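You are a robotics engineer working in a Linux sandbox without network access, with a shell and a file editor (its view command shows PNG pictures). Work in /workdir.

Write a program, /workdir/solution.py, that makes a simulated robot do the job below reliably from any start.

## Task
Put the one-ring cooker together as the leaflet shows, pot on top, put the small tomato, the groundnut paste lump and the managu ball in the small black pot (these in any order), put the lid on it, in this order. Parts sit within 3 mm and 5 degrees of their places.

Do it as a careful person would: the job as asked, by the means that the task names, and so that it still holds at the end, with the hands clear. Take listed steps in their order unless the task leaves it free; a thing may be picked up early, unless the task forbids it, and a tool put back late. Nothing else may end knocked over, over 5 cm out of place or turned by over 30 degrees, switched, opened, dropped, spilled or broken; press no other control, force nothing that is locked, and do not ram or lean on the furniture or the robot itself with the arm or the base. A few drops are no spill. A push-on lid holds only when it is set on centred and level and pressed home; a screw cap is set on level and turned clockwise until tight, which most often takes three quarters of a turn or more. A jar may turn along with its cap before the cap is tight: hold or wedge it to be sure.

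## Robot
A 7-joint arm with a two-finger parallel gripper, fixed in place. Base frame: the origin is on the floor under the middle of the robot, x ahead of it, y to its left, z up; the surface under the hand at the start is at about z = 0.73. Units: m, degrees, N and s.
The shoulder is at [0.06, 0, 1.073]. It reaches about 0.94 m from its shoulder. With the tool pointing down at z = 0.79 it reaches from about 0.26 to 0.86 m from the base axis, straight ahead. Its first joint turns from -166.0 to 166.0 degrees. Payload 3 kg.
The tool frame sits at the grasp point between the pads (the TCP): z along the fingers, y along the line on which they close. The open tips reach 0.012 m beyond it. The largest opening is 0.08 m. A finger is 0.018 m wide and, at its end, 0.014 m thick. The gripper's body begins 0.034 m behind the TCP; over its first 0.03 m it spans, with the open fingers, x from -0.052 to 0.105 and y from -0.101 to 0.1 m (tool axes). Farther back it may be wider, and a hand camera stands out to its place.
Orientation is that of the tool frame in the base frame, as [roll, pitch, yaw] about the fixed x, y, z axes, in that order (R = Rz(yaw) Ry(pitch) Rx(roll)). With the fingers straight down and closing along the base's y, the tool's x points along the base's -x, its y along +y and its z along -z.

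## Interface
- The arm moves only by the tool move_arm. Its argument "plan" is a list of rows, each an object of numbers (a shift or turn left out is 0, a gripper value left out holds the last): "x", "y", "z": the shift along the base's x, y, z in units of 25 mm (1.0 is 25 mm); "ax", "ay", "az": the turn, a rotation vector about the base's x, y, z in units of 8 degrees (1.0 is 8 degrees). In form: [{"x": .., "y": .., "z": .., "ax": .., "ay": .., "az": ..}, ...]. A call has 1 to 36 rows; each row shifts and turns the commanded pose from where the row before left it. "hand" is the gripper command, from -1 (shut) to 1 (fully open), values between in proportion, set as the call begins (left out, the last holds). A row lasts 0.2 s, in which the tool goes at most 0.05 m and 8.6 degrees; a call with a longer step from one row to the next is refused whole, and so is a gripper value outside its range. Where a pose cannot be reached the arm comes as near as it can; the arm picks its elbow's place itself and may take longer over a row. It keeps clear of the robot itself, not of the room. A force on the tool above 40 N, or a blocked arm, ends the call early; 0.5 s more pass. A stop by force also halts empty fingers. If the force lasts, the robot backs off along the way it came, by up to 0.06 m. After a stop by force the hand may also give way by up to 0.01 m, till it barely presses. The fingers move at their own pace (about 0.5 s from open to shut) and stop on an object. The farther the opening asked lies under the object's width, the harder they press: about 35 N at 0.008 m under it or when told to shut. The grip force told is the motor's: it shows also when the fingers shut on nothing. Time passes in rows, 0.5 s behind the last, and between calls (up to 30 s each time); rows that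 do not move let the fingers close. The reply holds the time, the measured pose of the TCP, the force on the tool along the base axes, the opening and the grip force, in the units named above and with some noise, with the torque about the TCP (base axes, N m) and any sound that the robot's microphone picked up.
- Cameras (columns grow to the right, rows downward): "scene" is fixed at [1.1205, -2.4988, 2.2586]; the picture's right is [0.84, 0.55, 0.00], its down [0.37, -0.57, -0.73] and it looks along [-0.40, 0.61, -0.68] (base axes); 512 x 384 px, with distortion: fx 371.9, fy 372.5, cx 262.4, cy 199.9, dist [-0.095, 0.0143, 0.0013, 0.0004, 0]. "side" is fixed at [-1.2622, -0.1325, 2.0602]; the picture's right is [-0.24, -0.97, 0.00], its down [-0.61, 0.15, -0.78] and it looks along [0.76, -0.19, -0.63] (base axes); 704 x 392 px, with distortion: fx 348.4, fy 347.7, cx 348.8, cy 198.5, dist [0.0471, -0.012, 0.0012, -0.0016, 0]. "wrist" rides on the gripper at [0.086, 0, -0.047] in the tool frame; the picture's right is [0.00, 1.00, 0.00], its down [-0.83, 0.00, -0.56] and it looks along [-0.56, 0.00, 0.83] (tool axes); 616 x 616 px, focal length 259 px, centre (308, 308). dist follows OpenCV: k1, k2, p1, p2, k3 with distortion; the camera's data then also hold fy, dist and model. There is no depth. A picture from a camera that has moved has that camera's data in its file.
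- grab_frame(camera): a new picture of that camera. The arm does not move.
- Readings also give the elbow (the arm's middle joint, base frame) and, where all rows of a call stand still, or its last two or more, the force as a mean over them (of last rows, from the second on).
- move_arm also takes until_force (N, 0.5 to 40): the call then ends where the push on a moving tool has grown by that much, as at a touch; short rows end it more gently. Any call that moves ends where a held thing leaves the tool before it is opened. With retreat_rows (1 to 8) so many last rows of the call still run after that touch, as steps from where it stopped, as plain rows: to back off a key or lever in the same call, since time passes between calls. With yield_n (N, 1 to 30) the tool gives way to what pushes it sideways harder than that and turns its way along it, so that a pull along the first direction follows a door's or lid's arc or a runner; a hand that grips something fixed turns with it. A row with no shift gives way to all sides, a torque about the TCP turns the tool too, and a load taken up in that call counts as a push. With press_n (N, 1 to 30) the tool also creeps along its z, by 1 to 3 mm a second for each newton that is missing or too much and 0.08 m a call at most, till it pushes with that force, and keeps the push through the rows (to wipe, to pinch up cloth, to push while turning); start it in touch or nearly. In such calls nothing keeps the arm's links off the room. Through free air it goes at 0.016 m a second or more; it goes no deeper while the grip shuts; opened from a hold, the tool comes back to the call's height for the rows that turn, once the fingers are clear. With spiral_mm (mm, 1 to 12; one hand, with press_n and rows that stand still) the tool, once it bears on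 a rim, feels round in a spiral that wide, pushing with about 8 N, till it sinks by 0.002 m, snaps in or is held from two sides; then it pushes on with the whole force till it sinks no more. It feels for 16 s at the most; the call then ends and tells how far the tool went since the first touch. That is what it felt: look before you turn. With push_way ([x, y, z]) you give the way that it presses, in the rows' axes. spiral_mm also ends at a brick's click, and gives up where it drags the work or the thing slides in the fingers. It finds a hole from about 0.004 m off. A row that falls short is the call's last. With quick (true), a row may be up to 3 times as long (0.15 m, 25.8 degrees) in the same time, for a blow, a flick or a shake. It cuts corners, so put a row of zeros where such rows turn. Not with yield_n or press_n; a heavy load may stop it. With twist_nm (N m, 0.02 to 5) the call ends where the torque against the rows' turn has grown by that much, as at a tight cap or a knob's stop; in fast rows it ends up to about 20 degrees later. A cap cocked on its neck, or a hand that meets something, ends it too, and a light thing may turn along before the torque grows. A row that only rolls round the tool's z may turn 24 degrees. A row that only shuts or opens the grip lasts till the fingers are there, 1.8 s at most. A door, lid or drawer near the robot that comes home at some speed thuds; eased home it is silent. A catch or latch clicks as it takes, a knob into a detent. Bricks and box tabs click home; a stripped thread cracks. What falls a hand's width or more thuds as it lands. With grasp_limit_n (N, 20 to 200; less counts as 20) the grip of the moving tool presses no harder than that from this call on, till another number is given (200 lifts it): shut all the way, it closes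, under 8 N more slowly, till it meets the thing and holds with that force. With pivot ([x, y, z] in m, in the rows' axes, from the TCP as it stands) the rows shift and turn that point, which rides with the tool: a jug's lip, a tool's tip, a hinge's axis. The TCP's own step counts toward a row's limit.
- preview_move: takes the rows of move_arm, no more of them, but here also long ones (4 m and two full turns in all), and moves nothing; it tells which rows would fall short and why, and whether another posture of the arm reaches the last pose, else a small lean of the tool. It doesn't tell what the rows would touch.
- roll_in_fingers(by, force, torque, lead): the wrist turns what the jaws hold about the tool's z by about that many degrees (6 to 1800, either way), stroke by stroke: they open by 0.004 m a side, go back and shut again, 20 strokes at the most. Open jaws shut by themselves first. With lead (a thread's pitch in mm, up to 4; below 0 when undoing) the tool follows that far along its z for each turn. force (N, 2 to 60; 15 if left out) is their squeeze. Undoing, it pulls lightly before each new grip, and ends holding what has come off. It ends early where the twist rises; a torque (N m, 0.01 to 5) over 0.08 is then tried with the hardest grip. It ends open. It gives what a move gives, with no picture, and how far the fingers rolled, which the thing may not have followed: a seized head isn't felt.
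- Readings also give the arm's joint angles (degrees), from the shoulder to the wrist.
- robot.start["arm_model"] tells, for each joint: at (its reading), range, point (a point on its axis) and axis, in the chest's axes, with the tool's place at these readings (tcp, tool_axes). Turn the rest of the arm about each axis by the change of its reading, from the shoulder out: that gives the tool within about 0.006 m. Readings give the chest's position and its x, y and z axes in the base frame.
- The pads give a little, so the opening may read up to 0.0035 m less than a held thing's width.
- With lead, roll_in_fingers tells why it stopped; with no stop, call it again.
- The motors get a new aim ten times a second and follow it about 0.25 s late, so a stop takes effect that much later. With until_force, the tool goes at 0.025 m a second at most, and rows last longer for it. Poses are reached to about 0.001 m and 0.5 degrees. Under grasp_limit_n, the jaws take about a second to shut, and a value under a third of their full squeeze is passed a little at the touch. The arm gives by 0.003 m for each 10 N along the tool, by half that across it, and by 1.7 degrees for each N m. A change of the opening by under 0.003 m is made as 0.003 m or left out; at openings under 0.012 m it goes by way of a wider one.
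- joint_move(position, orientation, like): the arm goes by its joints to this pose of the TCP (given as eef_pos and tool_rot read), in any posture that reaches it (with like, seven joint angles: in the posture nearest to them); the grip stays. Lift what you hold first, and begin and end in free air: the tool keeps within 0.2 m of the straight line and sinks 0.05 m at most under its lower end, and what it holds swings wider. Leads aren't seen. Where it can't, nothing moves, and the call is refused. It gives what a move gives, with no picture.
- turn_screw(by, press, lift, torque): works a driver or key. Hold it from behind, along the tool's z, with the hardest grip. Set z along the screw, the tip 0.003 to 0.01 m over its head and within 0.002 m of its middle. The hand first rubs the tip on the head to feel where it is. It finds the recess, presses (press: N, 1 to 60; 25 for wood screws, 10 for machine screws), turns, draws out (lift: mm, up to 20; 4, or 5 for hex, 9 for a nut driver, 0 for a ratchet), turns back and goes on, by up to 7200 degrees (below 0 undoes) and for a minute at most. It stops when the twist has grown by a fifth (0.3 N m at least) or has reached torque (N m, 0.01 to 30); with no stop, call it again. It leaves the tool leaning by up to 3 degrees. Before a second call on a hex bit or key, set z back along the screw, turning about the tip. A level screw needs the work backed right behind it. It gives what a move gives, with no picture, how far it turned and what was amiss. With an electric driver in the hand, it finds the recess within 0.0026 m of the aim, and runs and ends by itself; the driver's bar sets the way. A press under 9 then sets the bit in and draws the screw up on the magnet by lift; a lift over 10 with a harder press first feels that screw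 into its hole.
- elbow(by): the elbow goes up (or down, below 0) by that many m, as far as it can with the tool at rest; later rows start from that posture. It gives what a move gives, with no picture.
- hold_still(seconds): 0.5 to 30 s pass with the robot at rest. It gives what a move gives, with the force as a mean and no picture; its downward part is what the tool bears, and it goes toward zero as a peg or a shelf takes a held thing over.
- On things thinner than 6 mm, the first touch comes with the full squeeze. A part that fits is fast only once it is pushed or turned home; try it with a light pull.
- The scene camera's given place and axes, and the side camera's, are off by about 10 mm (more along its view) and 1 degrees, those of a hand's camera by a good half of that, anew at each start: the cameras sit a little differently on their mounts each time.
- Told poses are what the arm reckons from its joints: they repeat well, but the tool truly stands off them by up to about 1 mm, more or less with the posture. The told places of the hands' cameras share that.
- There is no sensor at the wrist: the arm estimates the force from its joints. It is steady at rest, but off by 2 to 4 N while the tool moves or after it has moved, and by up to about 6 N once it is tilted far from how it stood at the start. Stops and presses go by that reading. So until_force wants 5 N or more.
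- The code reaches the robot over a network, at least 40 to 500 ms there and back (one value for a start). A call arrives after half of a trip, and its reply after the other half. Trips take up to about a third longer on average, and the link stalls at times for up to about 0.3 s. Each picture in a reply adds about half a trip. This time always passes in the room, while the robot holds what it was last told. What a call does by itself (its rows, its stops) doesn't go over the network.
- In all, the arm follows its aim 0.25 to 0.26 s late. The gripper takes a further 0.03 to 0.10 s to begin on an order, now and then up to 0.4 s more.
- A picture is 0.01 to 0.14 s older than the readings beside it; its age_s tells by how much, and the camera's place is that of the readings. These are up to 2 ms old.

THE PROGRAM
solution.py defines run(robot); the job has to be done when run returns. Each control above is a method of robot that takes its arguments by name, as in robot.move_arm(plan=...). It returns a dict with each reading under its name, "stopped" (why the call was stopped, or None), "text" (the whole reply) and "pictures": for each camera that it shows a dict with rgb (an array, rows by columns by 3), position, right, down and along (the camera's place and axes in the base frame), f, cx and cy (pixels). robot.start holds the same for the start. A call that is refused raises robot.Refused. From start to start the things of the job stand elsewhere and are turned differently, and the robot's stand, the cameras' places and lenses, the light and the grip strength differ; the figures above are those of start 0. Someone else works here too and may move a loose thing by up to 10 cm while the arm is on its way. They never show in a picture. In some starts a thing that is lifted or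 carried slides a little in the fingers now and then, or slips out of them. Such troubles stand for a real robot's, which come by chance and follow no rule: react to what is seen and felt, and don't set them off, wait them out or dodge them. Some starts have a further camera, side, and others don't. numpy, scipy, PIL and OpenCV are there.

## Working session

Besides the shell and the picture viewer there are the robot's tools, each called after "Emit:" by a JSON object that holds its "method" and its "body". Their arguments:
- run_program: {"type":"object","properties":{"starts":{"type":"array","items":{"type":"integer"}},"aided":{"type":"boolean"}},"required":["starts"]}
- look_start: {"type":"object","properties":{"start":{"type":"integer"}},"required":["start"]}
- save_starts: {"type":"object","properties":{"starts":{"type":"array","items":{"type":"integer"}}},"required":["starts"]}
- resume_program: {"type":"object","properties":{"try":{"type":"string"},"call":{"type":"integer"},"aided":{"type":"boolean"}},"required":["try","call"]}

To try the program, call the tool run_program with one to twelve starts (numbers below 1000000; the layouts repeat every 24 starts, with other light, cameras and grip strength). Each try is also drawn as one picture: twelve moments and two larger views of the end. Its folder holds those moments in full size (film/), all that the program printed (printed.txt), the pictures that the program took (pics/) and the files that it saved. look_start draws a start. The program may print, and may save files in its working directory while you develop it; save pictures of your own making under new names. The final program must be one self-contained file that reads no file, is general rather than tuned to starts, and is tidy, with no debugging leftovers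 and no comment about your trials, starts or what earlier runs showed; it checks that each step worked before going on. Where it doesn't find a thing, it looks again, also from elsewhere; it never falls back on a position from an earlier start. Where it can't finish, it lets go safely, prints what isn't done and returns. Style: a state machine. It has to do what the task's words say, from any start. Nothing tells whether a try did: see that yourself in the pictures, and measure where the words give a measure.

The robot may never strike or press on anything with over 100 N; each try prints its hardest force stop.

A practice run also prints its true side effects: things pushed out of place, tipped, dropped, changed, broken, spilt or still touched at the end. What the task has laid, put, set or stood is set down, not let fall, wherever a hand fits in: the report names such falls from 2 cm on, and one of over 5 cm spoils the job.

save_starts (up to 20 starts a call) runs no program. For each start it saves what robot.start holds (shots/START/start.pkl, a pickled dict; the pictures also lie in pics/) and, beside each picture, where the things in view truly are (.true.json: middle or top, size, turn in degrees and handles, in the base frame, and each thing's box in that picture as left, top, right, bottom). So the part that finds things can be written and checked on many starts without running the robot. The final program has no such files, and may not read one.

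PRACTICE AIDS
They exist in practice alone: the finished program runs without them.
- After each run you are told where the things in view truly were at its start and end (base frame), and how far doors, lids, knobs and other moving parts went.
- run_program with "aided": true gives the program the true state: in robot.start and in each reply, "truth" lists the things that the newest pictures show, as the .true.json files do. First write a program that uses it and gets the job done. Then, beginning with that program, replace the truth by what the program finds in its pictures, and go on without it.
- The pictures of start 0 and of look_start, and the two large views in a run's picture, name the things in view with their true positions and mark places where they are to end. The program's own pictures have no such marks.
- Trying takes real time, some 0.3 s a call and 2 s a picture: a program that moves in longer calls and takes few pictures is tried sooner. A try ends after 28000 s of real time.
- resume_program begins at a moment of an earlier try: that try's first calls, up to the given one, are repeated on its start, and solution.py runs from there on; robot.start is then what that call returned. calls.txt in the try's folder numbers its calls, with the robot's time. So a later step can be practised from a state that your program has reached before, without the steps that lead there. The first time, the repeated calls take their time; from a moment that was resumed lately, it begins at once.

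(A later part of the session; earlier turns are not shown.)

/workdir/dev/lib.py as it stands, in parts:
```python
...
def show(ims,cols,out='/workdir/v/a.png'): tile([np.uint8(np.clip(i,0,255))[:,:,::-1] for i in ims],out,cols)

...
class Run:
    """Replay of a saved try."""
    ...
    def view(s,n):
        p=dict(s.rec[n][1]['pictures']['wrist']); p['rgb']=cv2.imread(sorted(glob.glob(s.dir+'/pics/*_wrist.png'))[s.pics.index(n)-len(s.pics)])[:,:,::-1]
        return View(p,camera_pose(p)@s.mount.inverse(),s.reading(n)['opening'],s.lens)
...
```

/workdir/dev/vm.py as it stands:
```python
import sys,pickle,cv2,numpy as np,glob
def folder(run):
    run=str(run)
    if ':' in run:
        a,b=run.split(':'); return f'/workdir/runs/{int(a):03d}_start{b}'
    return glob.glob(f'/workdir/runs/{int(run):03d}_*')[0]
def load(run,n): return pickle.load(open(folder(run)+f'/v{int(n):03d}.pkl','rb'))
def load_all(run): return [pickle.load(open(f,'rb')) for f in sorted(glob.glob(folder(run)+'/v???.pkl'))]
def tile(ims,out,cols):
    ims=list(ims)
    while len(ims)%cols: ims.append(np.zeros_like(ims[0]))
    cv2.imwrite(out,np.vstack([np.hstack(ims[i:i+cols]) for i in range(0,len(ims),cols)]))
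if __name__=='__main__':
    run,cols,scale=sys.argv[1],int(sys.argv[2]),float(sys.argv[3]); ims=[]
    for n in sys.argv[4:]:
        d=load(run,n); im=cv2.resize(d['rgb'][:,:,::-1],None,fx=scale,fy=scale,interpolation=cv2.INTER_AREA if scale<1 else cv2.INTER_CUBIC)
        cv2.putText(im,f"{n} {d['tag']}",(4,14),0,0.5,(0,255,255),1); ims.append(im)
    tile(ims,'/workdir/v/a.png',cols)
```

Emit:
{"method": "run_program", "body": {"starts": [179,180,181,182,183,184,185,186,187,188,189,190], "aided": true}}

```text
start 179: the program ran to its end; ended at 497 s after 277 calls; force stops 0; side effects: none; picture: runs/098_start179/film.png
truly, at the start (base frame, m): burner crown middle [0.827, 0.094, 0.74], turned -151.0 degrees; little burner cap middle [0.763, 0.26, 0.737], turned 92.0 degrees; square pan support middle [0.568, 0.194, 0.753], turned 90.0 degrees; small black pot middle [0.474, -0.305, 0.769], turned 18.0 degrees; small tomato middle [0.52, -0.127, 0.757], turned -148.0 degrees; groundnut paste lump middle [0.486, 0.029, 0.755], turned 102.0 degrees; managu ball middle [0.503, -0.05, 0.758], turned 102.0 degrees; steel pot lid middle [0.721, -0.319, 0.75], turned -92.0 degrees; prep board middle [0.503, -0.049, 0.734], turned 102.0 degrees; one-ring cooker middle [0.748, -0.07, 0.769], turned -90.0 degrees; crank grip middle [0.655, 0.34, 0.758], turned -90.0 degrees; upper burr middle [0.565, 0.365, 0.74], turned -90.0 degrees; spindle cap middle [0.73, 0.332, 0.74], turned -90.0 degrees
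truly, at the end (base frame, m): little burner cap middle [0.75, -0.069, 0.813], turned 107.0 degrees; square pan support middle [0.75, -0.07, 0.811], turned 90.0 degrees; small black pot middle [0.751, -0.07, 0.873], turned 90.0 degrees; small tomato middle [0.718, -0.075, 0.856], turned -138.0 degrees; pot top [0.751, -0.07, 0.838], turned 90.0 degrees; groundnut paste lump middle [0.757, -0.04, 0.855], turned -178.0 degrees; managu ball middle [0.769, -0.097, 0.858], turned 113.0 degrees; steel pot lid middle [0.751, -0.071, 0.926], turned -92.0 degrees; prep board middle [0.503, -0.049, 0.734], turned 102.0 degrees; one-ring cooker middle [0.748, -0.07, 0.769], turned -90.0 degrees
done 8 calls 277 {}

start 180: the program ran to its end; ended at 641 s after 303 calls; force stops 0; side effects: none; picture: runs/098_start180/film.png
truly, at the start (base frame, m): burner crown middle [0.665, -0.447, 0.74], turned -179.0 degrees; little burner cap middle [0.822, -0.42, 0.737], turned 158.0 degrees; square pan support middle [0.446, -0.191, 0.753], turned 138.0 degrees; small black pot middle [0.195, -0.592, 0.769], turned 163.0 degrees; small tomato middle [0.262, -0.271, 0.757], turned 31.0 degrees; pot top [0.195, -0.592, 0.734], turned 163.0 degrees; groundnut paste lump middle [0.292, -0.428, 0.755], turned -79.0 degrees; managu ball middle [0.277, -0.348, 0.758], turned -79.0 degrees; steel pot lid middle [0.391, -0.747, 0.75], turned -135.0 degrees; prep board middle [0.277, -0.35, 0.734], turned -79.0 degrees; sugar pot lid middle [0.075, -0.909, 0.745], turned -135.0 degrees
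truly, at the end (base frame, m): burner crown middle [0.516, -0.545, 0.802], turned -149.0 degrees; little burner cap middle [0.517, -0.545, 0.813], turned 128.0 degrees; square pan support middle [0.517, -0.544, 0.811], turned 135.0 degrees; small black pot middle [0.517, -0.544, 0.873], turned -135.0 degrees; small tomato middle [0.486, -0.538, 0.857], turned 21.0 degrees; pot top [0.517, -0.544, 0.838], turned -135.0 degrees; groundnut paste lump middle [0.523, -0.576, 0.855], turned -160.0 degrees; managu ball middle [0.54, -0.523, 0.858], turned -99.0 degrees; steel pot lid middle [0.518, -0.544, 0.926], turned -135.0 degrees; prep board middle [0.277, -0.35, 0.734], turned -79.0 degrees; one-ring cooker middle [0.515, -0.543, 0.769], turned -135.0 degrees
done 8 calls 303 {'APPROACH:burner cap': 2, 'SEARCH:burner cap': 1}

start 181: the program ran to its end; ended at 291 s after 117 calls; force stops 0; side effects: none; picture: runs/098_start181/film.png
truly, at the start (base frame, m): burner crown middle [0.839, 0.365, 0.74], turned -79.0 degrees; little burner cap middle [0.801, 0.459, 0.737], turned -50.0 degrees; square pan support middle [0.583, 0.425, 0.753], turned -112.0 degrees; small black pot middle [0.505, -0.059, 0.769], turned -13.0 degrees; small tomato middle [0.427, 0.111, 0.757], turned 155.0 degrees; pot top [0.505, -0.059, 0.734], turned -13.0 degrees; groundnut paste lump middle [0.539, 0.224, 0.755], turned 45.0 degrees; managu ball middle [0.483, 0.167, 0.758], turned 45.0 degrees; steel pot lid middle [0.769, -0.092, 0.75], turned 114.0 degrees; prep board middle [0.483, 0.168, 0.734], turned 45.0 degrees
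truly, at the end (base frame, m): burner crown middle [0.75, 0.18, 0.802], turned -165.0 degrees; little burner cap middle [0.813, 0.551, 0.737], turned -52.0 degrees; square pan support middle [0.583, 0.425, 0.753], turned -112.0 degrees; small black pot middle [0.505, -0.059, 0.769], turned -13.0 degrees; small tomato middle [0.427, 0.111, 0.757], turned 155.0 degrees; pot top [0.505, -0.059, 0.734], turned -13.0 degrees; groundnut paste lump middle [0.539, 0.224, 0.755], turned 45.0 degrees; managu ball middle [0.483, 0.167, 0.758], turned 45.0 degrees; steel pot lid middle [0.769, -0.092, 0.75], turned 114.0 degrees; prep board middle [0.483, 0.168, 0.734], turned 45.0 degrees
done 1 calls 117 {'APPROACH:burner crown': 3, 'NUDGE:burner crown': 1, 'APPROACH:burner cap': 11, 'SEARCH:burner cap': 9}

start 182: the program ran to its end; ended at 684 s after 341 calls; force stops 0; side effects: none; picture: runs/098_start182/film.png
truly, at the start (base frame, m): burner crown middle [0.825, 0.064, 0.74], turned 116.0 degrees; little burner cap middle [0.909, 0.198, 0.737], turned 72.0 degrees; square pan support middle [0.634, 0.109, 0.753], turned 81.0 degrees; small black pot middle [0.494, -0.364, 0.769], turned 65.0 degrees; small tomato middle [0.4, -0.055, 0.757], turned 111.0 degrees; pot top [0.494, -0.364, 0.734], turned 65.0 degrees; groundnut paste lump middle [0.56, -0.053, 0.755], turned 1.0 degrees; managu ball middle [0.479, -0.054, 0.758], turned 1.0 degrees; steel pot lid middle [0.796, -0.401, 0.75], turned -88.0 degrees
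truly, at the end (base frame, m): little burner cap middle [0.75, -0.119, 0.813], turned 72.0 degrees; square pan support middle [0.75, -0.12, 0.811], turned 90.0 degrees; small black pot middle [0.751, -0.119, 0.873], turned 90.0 degrees; small tomato middle [0.748, -0.153, 0.856], turned -168.0 degrees; pot top [0.751, -0.119, 0.838], turned 90.0 degrees; groundnut paste lump middle [0.785, -0.108, 0.855], turned 21.0 degrees; managu ball middle [0.73, -0.096, 0.858], turned -9.0 degrees; steel pot lid middle [0.751, -0.119, 0.926], turned -88.0 degrees; prep board middle [0.48, -0.054, 0.734], turned 1.0 degrees; one-ring cooker middle [0.748, -0.12, 0.769], turned -90.0 degrees
done 8 calls 341 {'APPROACH:burner cap': 3, 'NUDGE:burner cap': 1}

start 183: the program ran to its end; ended at 594 s after 325 calls; force stops 0; side effects: none; picture: runs/098_start183/film.png
truly, at the start (base frame, m): burner crown middle [0.795, 0.15, 0.74], turned 148.0 degrees; little burner cap middle [0.771, 0.286, 0.737], turned -57.0 degrees; square pan support middle [0.479, 0.243, 0.753], turned 42.0 degrees; small black pot middle [0.447, -0.234, 0.769], turned -175.0 degrees; small tomato middle [0.416, -0.066, 0.757], turned 161.0 degrees; pot top [0.447, -0.234, 0.734], turned -175.0 degrees; groundnut paste lump middle [0.518, 0.057, 0.755], turned 51.0 degrees; managu ball middle [0.466, -0.006, 0.758], turned 51.0 degrees; steel pot lid middle [0.745, -0.261, 0.75], turned -94.0 degrees
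truly, at the end (base frame, m): burner crown middle [0.75, -0.02, 0.802], turned 150.0 degrees; little burner cap middle [0.751, -0.02, 0.813], turned -58.0 degrees; square pan support middle [0.75, -0.019, 0.811], turned 0.0 degrees; small black pot middle [0.75, -0.019, 0.873], turned -90.0 degrees; small tomato middle [0.745, 0.01, 0.856], turned 81.0 degrees; pot top [0.75, -0.019, 0.838], turned -90.0 degrees; groundnut paste lump middle [0.723, -0.042, 0.855], turned 90.0 degrees; managu ball middle [0.781, -0.032, 0.858], turned 21.0 degrees; steel pot lid middle [0.751, -0.019, 0.926], turned -94.0 degrees; prep board middle [0.467, -0.005, 0.734], turned 51.0 degrees; one-ring cooker middle [0.748, -0.02, 0.769], turned -90.0 degrees
done 8 calls 325 {'APPROACH:burner crown': 2, 'SEARCH:burner crown': 1}

start 184: the program ran to its end; ended at 640 s after 327 calls; force stops 0; side effects: none; picture: runs/098_start184/film.png
truly, at the start (base frame, m): burner crown middle [0.847, 0.049, 0.74], turned -25.0 degrees; little burner cap middle [0.912, 0.191, 0.737], turned 77.0 degrees; square pan support middle [0.587, 0.081, 0.753], turned 70.0 degrees; small black pot middle [0.56, -0.441, 0.769], turned -60.0 degrees; small tomato middle [0.602, -0.097, 0.757], turned -10.0 degrees; groundnut paste lump middle [0.521, -0.234, 0.755], turned -120.0 degrees; managu ball middle [0.562, -0.165, 0.758], turned -120.0 degrees; steel pot lid middle [0.796, -0.382, 0.75], turned -89.0 degrees; prep board middle [0.562, -0.166, 0.734], turned -120.0 degrees
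truly, at the end (base frame, m): burner crown middle [0.801, -0.17, 0.802], turned -30.0 degrees; little burner cap middle [0.801, -0.17, 0.813], turned 77.0 degrees; square pan support middle [0.799, -0.17, 0.811], turned 90.0 degrees; small black pot middle [0.8, -0.17, 0.873], turned 90.0 degrees; small tomato middle [0.799, -0.138, 0.856], turned 79.0 degrees; pot top [0.8, -0.17, 0.838], turned 90.0 degrees; groundnut paste lump middle [0.823, -0.189, 0.855], turned -160.0 degrees; managu ball middle [0.768, -0.181, 0.858], turned -120.0 degrees; steel pot lid middle [0.8, -0.17, 0.926], turned 136.0 degrees; prep board middle [0.562, -0.166, 0.734], turned -120.0 degrees
done 8 calls 327 {'APPROACH:burner cap': 3, 'NUDGE:burner cap': 1, 'APPROACH:pan support': 2}

start 185: the program ran to its end; ended at 571 s after 304 calls; force stops 0; side effects: none; picture: runs/098_start185/film.png
truly, at the start (base frame, m): burner crown middle [0.792, 0.428, 0.74], turned 14.0 degrees; little burner cap middle [0.772, 0.312, 0.737], turned -23.0 degrees; square pan support middle [0.587, 0.348, 0.753], turned 94.0 degrees; small black pot middle [0.455, -0.204, 0.769], turned 101.0 degrees; small tomato middle [0.539, 0.171, 0.757], turned 24.0 degrees; pot top [0.455, -0.204, 0.734], turned 101.0 degrees; groundnut paste lump middle [0.551, 0.012, 0.755], turned -86.0 degrees; managu ball middle [0.545, 0.092, 0.758], turned -86.0 degrees; steel pot lid middle [0.77, -0.206, 0.75], turned 66.0 degrees; prep board middle [0.546, 0.091, 0.734], turned -86.0 degrees; one-ring cooker middle [0.748, 0.08, 0.769], turned -90.0 degrees
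truly, at the end (base frame, m): burner crown middle [0.751, 0.08, 0.802], turned -45.0 degrees; square pan support middle [0.75, 0.08, 0.811], turned 90.0 degrees; small black pot middle [0.751, 0.081, 0.873], turned 90.0 degrees; small tomato middle [0.746, 0.05, 0.857], turned 105.0 degrees; pot top [0.751, 0.081, 0.838], turned 90.0 degrees; managu ball middle [0.731, 0.104, 0.858], turned 4.0 degrees; steel pot lid middle [0.752, 0.081, 0.926], turned 67.0 degrees; prep board middle [0.546, 0.091, 0.734], turned -86.0 degrees; one-ring cooker middle [0.748, 0.08, 0.769], turned -90.0 degrees
done 8 calls 304 {}

start 186: the program ran to its end; ended at 656 s after 352 calls; force stops 0; side effects: none; picture: runs/098_start186/film.png
truly, at the start (base frame, m): burner crown middle [0.568, 0.548, 0.74], turned 37.0 degrees; little burner cap middle [0.524, 0.731, 0.737], turned -97.0 degrees; square pan support middle [0.367, 0.482, 0.753], turned 80.0 degrees; small black pot middle [0.697, 0.093, 0.769], turned -138.0 degrees; small tomato middle [0.521, 0.351, 0.757], turned -18.0 degrees; pot top [0.697, 0.093, 0.734], turned -138.0 degrees; groundnut paste lump middle [0.422, 0.225, 0.755], turned -128.0 degrees; managu ball middle [0.472, 0.289, 0.758], turned -128.0 degrees; steel pot lid middle [0.867, 0.316, 0.75], turned -37.0 degrees; prep board middle [0.472, 0.288, 0.734], turned -128.0 degrees; one-ring cooker middle [0.685, 0.444, 0.769], turned -45.0 degrees
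truly, at the end (base frame, m): little burner cap middle [0.686, 0.445, 0.813], turned -157.0 degrees; square pan support middle [0.685, 0.446, 0.811], turned 45.0 degrees; small black pot middle [0.687, 0.445, 0.873], turned -45.0 degrees; small tomato middle [0.693, 0.413, 0.857], turned 51.0 degrees; pot top [0.687, 0.445, 0.838], turned -45.0 degrees; groundnut paste lump middle [0.715, 0.457, 0.855], turned -109.0 degrees; managu ball middle [0.662, 0.462, 0.858], turned -168.0 degrees; steel pot lid middle [0.687, 0.445, 0.926], turned -38.0 degrees; prep board middle [0.472, 0.288, 0.734], turned -128.0 degrees
done 8 calls 352 {'APPROACH:lid': 4, 'NUDGE:lid': 1}

start 187: the program ran to its end; ended at 570 s after 297 calls; force stops 0; side effects: none; picture: runs/098_start187/film.png
truly, at the start (base frame, m): burner crown middle [0.499, 0.651, 0.74], turned 138.0 degrees; little burner cap middle [0.402, 0.739, 0.737], turned -176.0 degrees; square pan support middle [0.295, 0.546, 0.753], turned -52.0 degrees; small black pot middle [0.657, 0.203, 0.769], turned -148.0 degrees; small tomato middle [0.445, 0.242, 0.757], turned -130.0 degrees; pot top [0.657, 0.203, 0.734], turned -148.0 degrees; groundnut paste lump middle [0.365, 0.38, 0.755], turned 120.0 degrees; managu ball middle [0.405, 0.31, 0.758], turned 120.0 degrees; steel pot lid middle [0.817, 0.376, 0.75], turned -51.0 degrees; prep board middle [0.405, 0.311, 0.734], turned 120.0 degrees
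truly, at the end (base frame, m): little burner cap middle [0.615, 0.516, 0.813], turned -177.0 degrees; square pan support middle [0.615, 0.517, 0.811], turned -45.0 degrees; small black pot middle [0.615, 0.518, 0.873], turned -45.0 degrees; small tomato middle [0.632, 0.487, 0.857], turned -10.0 degrees; pot top [0.615, 0.518, 0.838], turned -45.0 degrees; groundnut paste lump middle [0.642, 0.54, 0.855], turned 160.0 degrees; managu ball middle [0.594, 0.528, 0.858], turned 132.0 degrees; steel pot lid middle [0.615, 0.517, 0.926], turned -66.0 degrees; prep board middle [0.405, 0.311, 0.734], turned 120.0 degrees
done 8 calls 297 {}

start 188: the program ran to its end; ended at 549 s after 285 calls; force stops 0; side effects: none; picture: runs/098_start188/film.png
truly, at the start (base frame, m): burner crown middle [0.687, 0.291, 0.74], turned 147.0 degrees; little burner cap middle [0.793, 0.352, 0.737], turned 59.0 degrees; square pan support middle [0.463, 0.347, 0.753], turned 118.0 degrees; small black pot middle [0.553, -0.189, 0.769], turned -53.0 degrees; small tomato middle [0.542, 0.158, 0.757], turned 30.0 degrees; pot top [0.553, -0.189, 0.734], turned -53.0 degrees; groundnut paste lump middle [0.57, 0.001, 0.755], turned -80.0 degrees; managu ball middle [0.556, 0.081, 0.758], turned -80.0 degrees; steel pot lid middle [0.796, -0.149, 0.75], turned -94.0 degrees; prep board middle [0.556, 0.08, 0.734], turned -80.0 degrees
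truly, at the end (base frame, m): burner crown middle [0.75, 0.08, 0.802], turned 135.0 degrees; little burner cap middle [0.75, 0.08, 0.813], turned 59.0 degrees; square pan support middle [0.75, 0.079, 0.811], turned 90.0 degrees; small black pot middle [0.749, 0.079, 0.873], turned -90.0 degrees; small tomato middle [0.717, 0.092, 0.857], turned 10.0 degrees; pot top [0.749, 0.079, 0.838], turned -90.0 degrees; groundnut paste lump middle [0.771, 0.105, 0.855], turned -30.0 degrees; managu ball middle [0.755, 0.051, 0.858], turned 51.0 degrees; steel pot lid middle [0.749, 0.08, 0.926], turned -97.0 degrees; prep board middle [0.556, 0.08, 0.734], turned -80.0 degrees; one-ring cooker middle [0.748, 0.08, 0.769], turned -90.0 degrees
done 8 calls 285 {}

start 189: the program ran to its end; ended at 616 s after 344 calls; force stops 0; side effects: none; picture: runs/098_start189/film.png
truly, at the start (base frame, m): burner crown middle [0.747, 0.103, 0.74], turned -81.0 degrees; little burner cap middle [0.882, 0.238, 0.737], turned -147.0 degrees; square pan support middle [0.593, 0.102, 0.753], turned -172.0 degrees; small black pot middle [0.54, -0.41, 0.769], turned 27.0 degrees; small tomato middle [0.559, -0.106, 0.757], turned -49.0 degrees; pot top [0.54, -0.41, 0.734], turned 27.0 degrees; groundnut paste lump middle [0.409, -0.162, 0.755], turned -159.0 degrees; managu ball middle [0.485, -0.134, 0.758], turned -159.0 degrees; steel pot lid middle [0.785, -0.39, 0.75], turned -88.0 degrees; prep board middle [0.484, -0.134, 0.734], turned -159.0 degrees
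truly, at the end (base frame, m): burner crown middle [0.751, -0.119, 0.802], turned -165.0 degrees; little burner cap middle [0.75, -0.12, 0.813], turned -150.0 degrees; square pan support middle [0.75, -0.12, 0.811], turned -180.0 degrees; small black pot middle [0.75, -0.121, 0.873], turned 90.0 degrees; small tomato middle [0.723, -0.137, 0.857], turned -19.0 degrees; pot top [0.75, -0.121, 0.838], turned 90.0 degrees; groundnut paste lump middle [0.776, -0.136, 0.855], turned 172.0 degrees; managu ball middle [0.75, -0.089, 0.858], turned -69.0 degrees; steel pot lid middle [0.75, -0.121, 0.926], turned -88.0 degrees; prep board middle [0.484, -0.134, 0.734], turned -159.0 degrees; one-ring cooker middle [0.748, -0.12, 0.769], turned -90.0 degrees
done 8 calls 344 {'APPROACH:burner cap': 3, 'NUDGE:burner cap': 1}

start 190: the program ran to its end; ended at 586 s after 323 calls; force stops 0; side effects: none; picture: runs/098_start190/film.png
truly, at the start (base frame, m): burner crown middle [0.802, 0.169, 0.74], turned 13.0 degrees; little burner cap middle [0.876, 0.263, 0.737], turned -110.0 degrees; square pan support middle [0.539, 0.237, 0.753], turned -143.0 degrees; small black pot middle [0.51, -0.288, 0.769], turned 151.0 degrees; small tomato middle [0.523, 0.063, 0.757], turned 20.0 degrees; pot top [0.51, -0.288, 0.734], turned 151.0 degrees; groundnut paste lump middle [0.523, -0.097, 0.755], turned -90.0 degrees; managu ball middle [0.523, -0.016, 0.758], turned -90.0 degrees; steel pot lid middle [0.776, -0.258, 0.75], turned -103.0 degrees; prep board middle [0.523, -0.017, 0.734], turned -90.0 degrees
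truly, at the end (base frame, m): burner crown middle [0.75, -0.02, 0.802], turned -15.0 degrees; little burner cap middle [0.751, -0.02, 0.813], turned -125.0 degrees; square pan support middle [0.75, -0.02, 0.811], turned -180.0 degrees; small black pot middle [0.75, -0.021, 0.873], turned 90.0 degrees; small tomato middle [0.721, -0.038, 0.856], turned 50.0 degrees; pot top [0.75, -0.021, 0.838], turned 90.0 degrees; groundnut paste lump middle [0.776, -0.035, 0.855], turned -120.0 degrees; managu ball middle [0.75, 0.011, 0.858], turned -50.0 degrees; steel pot lid middle [0.75, -0.021, 0.926], turned -110.0 degrees; prep board middle [0.523, -0.017, 0.734], turned -90.0 degrees; one-ring cooker middle [0.748, -0.02, 0.769], turned -90.0 degrees
done 8 calls 323 {'APPROACH:burner crown': 2, 'CARRY:burner crown': 2, 'RECOVER:burner crown': 1, 'SEARCH:burner crown': 1, 'APPROACH:lid': 2, 'CARRY:lid': 2, 'RECOVER:lid': 1, 'SEARCH:lid': 1}
```

```bash
cd /workdir; cat dev/lg.sh; cat dev/lib.py; grep -n "==\|track\|locate\|plan" runs/098_start181/log.txt | sed -n 1,70p | cut -c1-200
```

```text
#!/bin/bash
# lg.sh run:start from-pattern to-pattern [all]
d=$(printf "/workdir/runs/%03d_start%s" ${1%%:*} ${1##*:})
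sed -n "/$2/,/$3/p" $d/log.txt | grep -v PIC | sed -e "s/STOP stopped in /STOP /; s/the force on the tool changed by as much as was.*/touch/; s/np.float64//; s/{'until_force': \(.\)}/uf\1/; s/{'hand': \([-0-9.]*\)}/h\1/" | if [ -n "$4" ]; then cat; else grep -v '^  #.*\]  $'; fi | cut -c1-165
import sys,glob,json,types,time
sys.path.insert(0,'/workdir/dev')
from vm import *
def source(): return ''.join(open(f).read() for f in sorted(glob.glob('/workdir/src/?_*.py')))
open('/workdir/dev/sol.py','w').write(source())
from sol import *
NAMES={'one-ring cooker':COOKER,'burner crown':CROWN,'little burner cap':CAP,'square pan support':SUPPORT,'small black pot':POT,'steel pot lid':LID,'small tomato':TOMATO,'groundnut paste lump':PASTE,'managu ball':MANAGU}
def tool_of(r): return Pose(np.array(r['eef_pos']),Rotation.from_euler('xyz',r['tool_rot'],degrees=True).as_matrix())
def view_of(d,mount): 
    v=View(d,tool_of(d['reading']),d['reading']['opening'],mount); v.tag=d.get('tag'); return v
def true_poses(T):
    o={}
    for t in (T.values() if isinstance(T,dict) else T):
        k=NAMES.get(t['name'])
        if k and 'centre' in t:
            p=np.array([*t['centre'][:2],t['foot_top_z'][0]]); yaw=t['yaw']
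            if k is COOKER: yaw+=90; p+=0.002*unit(yaw)
            o[k]=level(p,yaw)
    return o
STARTS=[48,49,51,53,57,58,61,62,65,66,67,71]
def survey(s,mount=None):
    mount=mount or Lens()
    return [view_of(d,mount) for d in load_all(f'10:{s}')],true_poses(json.load(open(folder(f'10:{s}')+'/truth.json'))),mount
def show(ims,cols,out='/workdir/v/a.png'): tile([np.uint8(np.clip(i,0,255))[:,:,::-1] for i in ims],out,cols)

def draw(v,poses,reach=0.001,zoom=1,kinds=None):
    im=cv2.resize(255*(v.rgb/255)**0.8,None,fx=zoom,fy=zoom,interpolation=cv2.INTER_CUBIC)
    e=cv2.Canny(np.uint8(cv2.resize(v.clear,None,fx=zoom,fy=zoom)*255),50,100)>0; im[e]=(255,255,0)
    for k in kinds or poses:
        P,n,o,sc=trace(v,k,poses,reach); px=(v.project(P)+0.5)*zoom
        for p,oo,s in zip(px,o,sc):
            x,y=int(p[0]),int(p[1]); im[y:y+2,x:x+2]=(0,255,0) if abs(oo)<2*np.hypot(0.4,k.roughness*s) else (255,0,255)
    return im
def mstr(m): return f"{np.round(m.p*1000,2)} {np.round(Rotation.from_matrix(m.R).as_rotvec(degrees=True),3)}"
KINDS={k.name:k for k in NAMES.values()}
def calibrated(s):
    V,T,L=survey(s); m,P=pickle.load(open('/workdir/dev/cal10.pkl','rb'))[s]
    L.mount=m; L.calibrated=True
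    for v in V: v.mask_hand()
    return V,{KINDS[k]:p for k,p in P.items()},T,L
COL={'table':(0,120,0),'steel':(120,160,255),'black':(40,40,40),'brown':(140,70,0),'white':(255,255,255),'red':(255,0,0),'leaf':(0,255,0),'tan':(255,200,0)}
def classes(v):
    im=sum(v.paints[k][...,None]*np.array(c) for k,c in COL.items()); return im+(1-sum(v.paints.values()))[...,None]*np.array([160,0,160])

class Run:
    """Replay of a saved try."""
    def __init__(s,name):
        s.dir=folder(name); s.rec=pickle.load(open(s.dir+'/rec.pkl','rb'))
        mp,mR,table,s.bias,P,s.bits,s.seen,s.centre=pickle.load(open(s.dir+'/survey.pkl','rb'))
        s.lens=Lens(); s.lens.mount=Pose(mp,mR); s.lens.table=table; s.lens.calibrated=True
        s.poses={KINDS[k]:Pose(*v) for k,v in P.items()}
        d=s.rec[0][1]; s.mount=Pose(CAMERA,tool_of(d).R.T@camera_pose(d['pictures']['wrist']).R)
        s.pics=[i for i,(n,d) in enumerate(s.rec) if n=='grab_frame']
    def reading(s,n): return next(d for _,d in s.rec[n::-1] if 'eef_pos' in d)
    def view(s,n):
        p=dict(s.rec[n][1]['pictures']['wrist']); p['rgb']=cv2.imread(sorted(glob.glob(s.dir+'/pics/*_wrist.png'))[s.pics.index(n)-len(s.pics)])[:,:,::-1]
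        return View(p,camera_pose(p)@s.mount.inverse(),s.reading(n)['opening'],s.lens)
    def truth(s,n): return {NAMES[t['name']]:t for t in s.rec[n][1].get('truth') or [] if t['name'] in NAMES and 'centre' in t}
    def true(s,n):
        o={}
        for k,t in s.truth(n).items():
            o[k]=level(np.array(t['centre'])-[0,0,k.height/2],t['yaw'])
        o.update({k:p for k,p in true_poses(s.rec[n][1]['truth']).items() if k is COOKER})
        return o
    def job(s):
        class Fake: Refused=RuntimeError; start=s.rec[0][1]
        j=Job(Fake()); j.lens=s.lens; j.poses=dict(s.poses); j.clutter=Clutter(s.centre)
        j.clutter.filled=np.unpackbits(s.bits)[:j.clutter.filled.size].reshape(j.clutter.filled.shape)>0; j.clutter.seen=s.seen
        return j
def crop(v,poses,k,zoom=3,half=100,reach=0.001,kinds=None,plain=False):
    im=draw(v,poses,reach,zoom,kinds or [k]) if not plain else cv2.resize(255*(v.rgb/255)**0.8,None,fx=zoom,fy=zoom,interpolation=cv2.INTER_CUBIC)
    c=np.clip(v.project(poses[k]([0,0,k.height/2])),half,616-half).astype(int)
    return im[(c[1]-half)*zoom:(c[1]+half)*zoom,(c[0]-half)*zoom:(c[0]+half)*zoom]
4:== find_cooker  -> SURVEY cpu0.5
21:   locate burner crown True [0.8381, 0.3655, 0.73] y-0.0 t0.0 0.98/295 c0.82 err[-0.9, 0.5, 0.5] dy4.0 tt0
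22:   locate burner cap True [0.8004, 0.4596, 0.73] y0.0 t0.0 0.99/152 c0.96 err[-0.6, 0.6, 0.5] dy5.0 tt0
23:   locate pan support True [0.5824, 0.4254, 0.73] y67.9 t0.0 0.95/1227 c0.76 err[-0.6, 0.4, 0.0] dy-0.1 tt0
24:   locate pot True [0.5048, -0.0578, 0.73] y166.9 t0.0 0.81/875 c0.86 err[-0.2, 1.2, 0.0] dy-0.1 tt0
25:   locate managu ball True [0.4822, 0.1679, 0.738] y-0.0 t0.0 0.99/284 c0.79 err[-0.8, 0.9, -2.1] dy-0.0 tt0
26:   locate tomato True [0.4274, 0.1116, 0.738] y0.0 t0.0 0.86/295 c0.84 err[0.4, 0.6, 0.2] dy-5.0 tt0
27:   locate groundnut paste True [0.5386, 0.2251, 0.738] y-0.0 t0.0 0.97/221 c0.95 err[-0.4, 1.1, -0.5] dy-0.0 tt0
28:   locate lid True [0.7683, -0.0912, 0.73] y0.0 t0.0 0.98/513 c0.94 err[-0.7, 0.8, -0.5] dy6.0 tt0
29:== survey  -> CHOOSE cpu10.9
41:== choose burner crown -> APPROACH cpu0.0
42:   plan ([25.449, 0.855, 0.762, 192.0, 29.0, -15.0], 3.21, array([-0.07794229,  0.045     ,  0.        ])) cpu1.8
43:== approach burner crown -> INSPECT cpu1.8
48:== inspect burner crown -> APPROACH cpu0.5
49:   plan ([25.449, 0.855, 0.762, 192.0, 29.0, -15.0], 3.21, array([-0.07794229,  0.045     ,  0.        ])) cpu1.6
53:   track burner crown True [0.8385, 0.3656, 0.73] y-0.0 t0.0 1.00/146 c0.69 err[-0.5, 0.6, 0.5] dy4.0 tt0
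56:   track burner crown True [0.8384, 0.3657, 0.73] y-0.0 t0.0 1.00/99 c0.64 err[-0.6, 0.7, 0.5] dy4.0 tt0
57:== approach burner crown -> NUDGE cpu2.1
65:== nudge burner crown -> APPROACH cpu0.0
66:   plan ([30.339, 0.812, 0.75, 220.0, 8.0, 0.0], 2.48, None) cpu0.7
70:   track burner crown True [0.7618, 0.4111, 0.73] y0.0 t0.0 1.00/135 c0.79 err[-1.2, 1.1, 0.5] dy4.0 tt0
73:   locate burner cap False
74:   track burner crown True [0.7624, 0.4108, 0.73] y-0.0 t0.0 1.00/123 c0.66 err[-0.6, 0.8, 0.5] dy4.0 tt0
75:== approach burner crown -> GRASP cpu1.4
81:== grasp burner crown -> CARRY cpu0.0
84:== carry burner crown -> LINE_UP cpu0.2
86:   locate burner cap False
89:== line_up burner crown -> SET_DOWN cpu0.4
95:== set_down burner crown -> VERIFY cpu0.0
98:   locate burner cap False
102:   track burner crown True [0.7495, 0.181, 0.792] y-90.1 t0.0 0.94/249 c0.76 err[-0.5, 1.0, 0.5] dy-0.1 tt0
104:== verify burner crown -> CHOOSE cpu1.0
105:== choose burner cap -> APPROACH cpu0.0
106:   plan ([31.855, 0.869, 0.75, 210.0, 36.0, -0.0], 1.12, None) cpu0.4
110:   locate burner cap True [0.8124, 0.5513, 0.73] y0.0 t0.0 0.88/91 c0.99 err[-0.6, 0.3, 0.5] dy7.0 tt0
111:   track burner cap True [0.8124, 0.5513, 0.73] y0.0 t0.0 0.88/91 c0.99 err[-0.6, 0.3, 0.5] dy7.0 tt0
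112:== approach burner cap -> APPROACH cpu0.8
113:   plan None cpu0.7
114:== approach burner cap -> INSPECT cpu0.7
121:== inspect burner cap -> APPROACH cpu0.5
122:   plan None cpu0.7
123:== approach burner cap -> SEARCH cpu0.7
130:   locate burner cap True [0.8111, 0.5522, 0.73] y0.0 t0.0 1.00/142 c0.98 err[-1.9, 1.2, 0.5] dy7.0 tt0
131:== search burner cap -> APPROACH cpu1.1
132:   plan None cpu0.7
133:== approach burner cap -> SEARCH cpu0.7
141:   locate burner cap True [0.8113, 0.5519, 0.73] y0.0 t0.0 1.00/141 c0.98 err[-1.7, 0.9, 0.5] dy7.0 tt0
142:== search burner cap -> APPROACH cpu1.1
143:   plan None cpu0.7
144:== approach burner cap -> SEARCH cpu0.7
151:   locate burner cap True [0.8111, 0.5521, 0.73] y0.0 t0.0 0.99/142 c0.98 err[-1.9, 1.1, 0.5] dy7.0 tt0
152:== search burner cap -> APPROACH cpu1.1
153:   plan None cpu0.8
154:== approach burner cap -> SEARCH cpu0.8
161:   locate burner cap True [0.8111, 0.552, 0.73] y0.0 t0.0 1.00/142 c0.98 err[-1.9, 1.0, 0.5] dy7.0 tt0
162:== search burner cap -> APPROACH cpu1.2
163:   plan None cpu0.7
164:== approach burner cap -> SEARCH cpu0.7
171:   locate burner cap True [0.8112, 0.552, 0.73] y-0.0 t0.0 0.99/141 c0.98 err[-1.8, 1.0, 0.5] dy7.0 tt0
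172:== search burner cap -> APPROACH cpu1.1
173:   plan None cpu0.7
174:== approach burner cap -> SEARCH cpu0.7
181:   locate burner cap True [0.8112, 0.5523, 0.73] y0.0 t0.0 0.97/142 c0.99 err[-1.8, 1.3, 0.5] dy7.0 tt0
182:== search burner cap -> APPROACH cpu1.1
183:   plan None cpu0.7
184:== approach burner cap -> SEARCH cpu0.7
191:   locate burner cap True [0.8111, 0.552, 0.73] y0.0 t0.0 1.00/141 c0.98 err[-1.9, 1.0, 0.5] dy7.0 tt0
192:== search burner cap -> APPROACH cpu1.1
193:   plan None cpu0.8
194:== approach burner cap -> SEARCH cpu0.8
```

```bash
cd /workdir; ls runs/098_start181 runs/098_start181/film; ls runs/098_start181/pics | grep png | tr '\n' ' '; python3 -c "
from PIL import Image
im=Image.open('runs/098_start181/film.png'); print(im.size)"
```

```text
runs/098_start181:
calls.txt
film
film.png
log.txt
pics
printed.txt
rec.pkl
solution.py
survey.pkl

runs/098_start181/film:
00_0s.png
01_19s.png
02_34s.png
03_63s.png
04_83s.png
05_104s.png
06_117s.png
07_147s.png
08_178s.png
09_218s.png
10_251s.png
11_291s.png
000_scene.png 000_side.png 000_wrist.png 003_wrist.png 006_wrist.png 008_wrist.png 011_wrist.png 014_wrist.png 016_wrist.png 019_wrist.png 021_wrist.png 024_wrist.png 027_wrist.png 030_wrist.png 034_wrist.png 036_wrist.png 050_wrist.png 052_wrist.png 063_wrist.png 072_wrist.png 074_wrist.png 078_wrist.png 083_wrist.png 086_wrist.png 088_wrist.png 090_wrist.png 093_wrist.png 095_wrist.png 099_wrist.png 101_wrist.png 104_wrist.png 106_wrist.png 109_wrist.png 111_wrist.png 113_wrist.png 116_wrist.png 118_wrist.png 120_wrist.png 123_wrist.png 125_wrist.png 127_wrist.png 130_wrist.png 132_wrist.png 134_wrist.png 137_wrist.png 139_wrist.png 141_wrist.png 144_wrist.png (1280, 1000)
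```

```bash
cd /workdir/dev; cat > t_far.py <<'E'
from lib import *
r=Run('98:181')
print(r.pics)
ims=[r.view(n).rgb for n in (r.pics[2],r.pics[3],r.pics[4],r.pics[19])]
show(ims,2)
E
python3 t_far.py
```

```text
[3, 5, 7, 9, 11, 13, 15, 17, 19, 21, 23, 26, 28, 38, 40, 48, 55, 57, 60, 64, 66, 68, 70, 72, 74, 77, 79, 81, 83, 85, 87, 89, 91, 93, 95, 97, 99, 101, 103, 105, 107, 109, 111, 113, 115]
```

View /workdir/v/a.png

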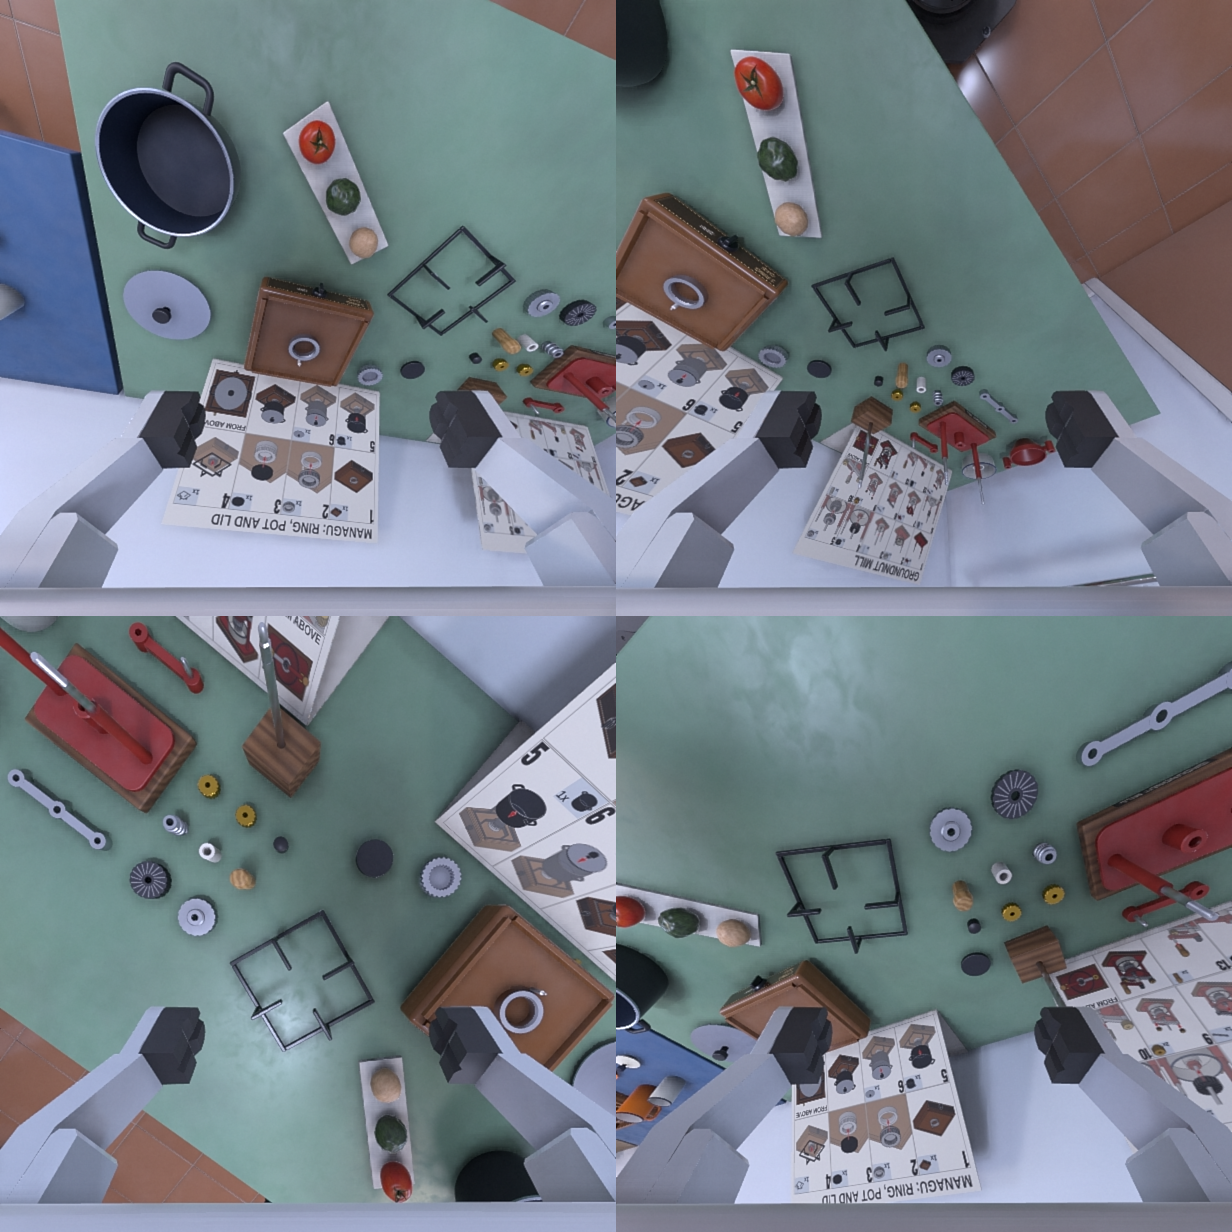

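```bash
cd /workdir; for d in runs/027_start110 runs/067_start133; do ls $d; grep -a "locate burner cap True\|track burner cap" $d/log.txt | sed -n '1p;$p' | cut -c1-160; done; grep -h "held.*" runs/09[78]_*/log.txt | grep -v "t0.0" | head -0; for d in runs/098_start18[0-9]; do sed -n '/choose pan support/,/set_down pan support/p' $d/log.txt | grep -a "plan\|held" | cut -c1-150; done; dev/lg.sh 98:180 "approach pan support -> GRASP" "set_down pan support" all
```

```text
calls.txt
film
film.png
log.txt
pics
printed.txt
rec.pkl
solution.py
survey.pkl
   locate burner cap True [0.9092, 0.1969, 0.73] y-0.0 t0.0 0.99/149 c0.97 err[0.2, -1.1, 0.5] dy3.0 tt0
   locate burner cap True [0.9607, 0.1776, 0.73] y0.0 t0.0 0.75/87 c0.99 err[0.7, -0.4, 0.5] dy3.0 tt0
calls.txt
film
film.png
log.txt
pics
printed.txt
rec.pkl
solution.py
survey.pkl
   locate burner cap True [0.8003, 0.4579, 0.73] y-0.0 t0.0 0.93/132 c0.96 err[-0.7, -1.1, 0.5] dy5.0 tt0
   locate burner cap True [0.7868, 0.5391, 0.73] y-0.0 t0.0 0.97/91 c0.98 err[-1.2, 0.1, 0.5] dy4.0 tt0
   plan ([-20.676, 0.447, 0.771, 47.553, 0.0, 0.0], 0.0, None) cpu0.1
   held True [0.5167, -0.5455, 0.8384] y44.9 t0.1 slid [ 0.2 -0.1 -0.8] 0.98/452 c0.92 err[-0.4, -0.5, 0.4] dy-0.1 tt0
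   plan ([12.542, 0.542, 0.771, -9.359, -0.0, 0.0], 0.0, None) cpu0.2
   held True [0.7502, -0.1193, 0.838] y89.8 t0.5 slid [-0.   0.   0.3] 0.96/473 c0.96 err[0.3, 1.5, 0.0] dy-0.2 tt1
   plan ([35.592, 0.478, 0.771, 131.681, -0.0, 0.0], 0.0, None) cpu0.2
   held True [0.7499, -0.0199, 0.8393] y-0.2 t0.2 slid [ 0.1 -0.2 -0.8] 0.97/468 c0.90 err[-0.0, 0.1, 0.3] dy-0.2 tt0
   plan ([12.922, 0.556, 0.771, 69.919, 0.0, 0.0], 0.0, None) cpu0.1
   plan ([13.178, 0.64, 0.771, 68.787, 0.0, -0.0], 0.0, None) cpu0.1
   held True [0.7994, -0.1688, 0.8381] y90.3 t0.3 slid [-0.6 -0.4 -0.2] 0.96/614 c0.86 err[-0.4, 0.2, -0.9] dy0.3 tt0
   plan ([36.92, 0.656, 0.771, 93.585, 0.0, 0.0], 0.0, None) cpu0.1
   held True [0.7504, 0.0799, 0.8378] y0.0 t0.5 slid [ 0.1 -0.3  0. ] 0.95/462 c0.93 err[0.5, -0.3, -0.2] dy0.0 tt0
   plan ([61.896, 0.555, 0.771, 169.686, 0.0, -0.0], 0.0, None) cpu0.1
   held True [0.6852, 0.445, 0.8383] y45.2 t0.4 slid [-0.8 -0.   0.1] 0.96/502 c0.90 err[0.2, -0.8, 0.3] dy0.2 tt0
   plan ([70.517, 0.618, 0.771, 128.325, -0.0, 0.0], 0.0, None) cpu0.2
   held True [0.6153, 0.517, 0.8377] y44.9 t0.4 slid [-0.   0.1  0.5] 0.89/622 c0.86 err[-0.6, 0.9, -0.3] dy-0.1 tt0
   plan ([39.889, 0.576, 0.771, 28.183, 0.0, 0.0], 0.0, None) cpu0.2
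   held True [0.7515, 0.0806, 0.8345] y-0.2 t4.1 slid [-2.6  0.3  3.5] 0.96/620 c0.92 err[-0.1, 1.6, 0.5] dy-0.2 tt4
   held True [0.7486, 0.0815, 0.8384] y-0.2 t0.2 slid [-2.7  0.3  3.5] 0.96/621 c0.95 err[-0.4, 1.4, -0.6] dy-0.2 tt0
   plan ([15.59, 0.547, 0.771, 97.866, 0.0, -0.0], 0.0, None) cpu0.2
   held True [0.7497, -0.1196, 0.8379] y-0.0 t0.5 slid [-0.2 -0.1  0.3] 0.95/619 c0.87 err[0.9, -0.7, -0.1] dy-0.0 tt0
== approach pan support -> GRASP cpu0.8
  #78 198.6s n13 uf8 [0.4781, -0.1574, 0.7705] s68 p0.3 r-0.0 w0.0257 g0.0 F[-0.1, -0.2, 0.4]    
  #79 200.1s n3  [0.478, -0.1575, 0.7706] s68 p-0.1 r-0.1 w0.0257 g0.0 F[-0.1, -1.3, 0.6]    
  #80 201.7s n3 h-0.738 [0.478, -0.1575, 0.7706] s68 p-0.1 r-0.1 w0.0106 g0.0 F[0.2, -0.9, 0.6]    
  #81 204.4s n8 {'hand': -1.0, 'grasp_limit_n': 100} [0.478, -0.1575, 0.7702] s68 p-0.2 r-0.1 w0.0059 g39.8 F[0.7, -1.5, 0.0]    
== grasp pan support -> CARRY cpu0.0
  #82 206.6s n7  [0.4781, -0.1569, 0.7906] s68 p-0.1 r0.1 w0.0059 g40.1 F[0.8, -0.5, -5.0]    
  #83 212.6s n25  [0.5489, -0.5117, 0.8836] s92 p0.2 r0.0 w0.0059 g40.1 F[1.0, -1.0, -3.2]    
  #84 214.1s n3  [0.5495, -0.5121, 0.8787] s91 p-0.1 r-0.0 w0.0059 g40.1 F[0.0, -0.5, -3.3]    
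== carry pan support -> LINE_UP cpu0.2
   held True [0.5167, -0.5455, 0.8384] y44.9 t0.1 slid [ 0.2 -0.1 -0.8] 0.98/452 c0.92 err[-0.4, -0.5, 0.4] dy-0.1 tt0
   measure cooker [0.5168, -0.5449, 0.73] y-45.0 t0.0 1.00/280 c0.60 err[0.4, -0.5, 0.0] dy0.0 tt0
== line_up pan support -> SET_DOWN cpu0.6
  #86 218.2s n10 {'until_force': 12} [0.5498, -0.512, 0.8406] s91 p-0.1 r-0.0 w0.0059 g40.1 F[1.2, -0.2, -2.1]    
  #87 219.6s n3  [0.5492, -0.5111, 0.8402] s92 p0.2 r0.1 w0.0059 g39.7 F[-0.3, -0.9, -1.7]    
  #88 223.8s n23 uf5 [0.5497, -0.5109, 0.8285] s92 p0.2 r0.1 w0.0059 g39.6 F[-0.5, -1.5, -1.4] STOP row 16: touch
  #89 225.4s n3 h-0.488 [0.5497, -0.511, 0.8285] s92 p0.2 r0.1 w0.02 g0.0 F[-0.6, -0.8, -0.7]    
  #90 228.1s n9  [0.5496, -0.511, 0.8584] s92 p0.2 r0.1 w0.02 g0.0 F[-0.8, -1.1, -0.9]    
  #91 230.0s n5  [0.5491, -0.5107, 0.9188] s92 p0.2 r0.1 w0.02 g0.1 F[0.6, -2.2, -1.3]    
== set_down pan support -> VERIFY cpu0.0
```

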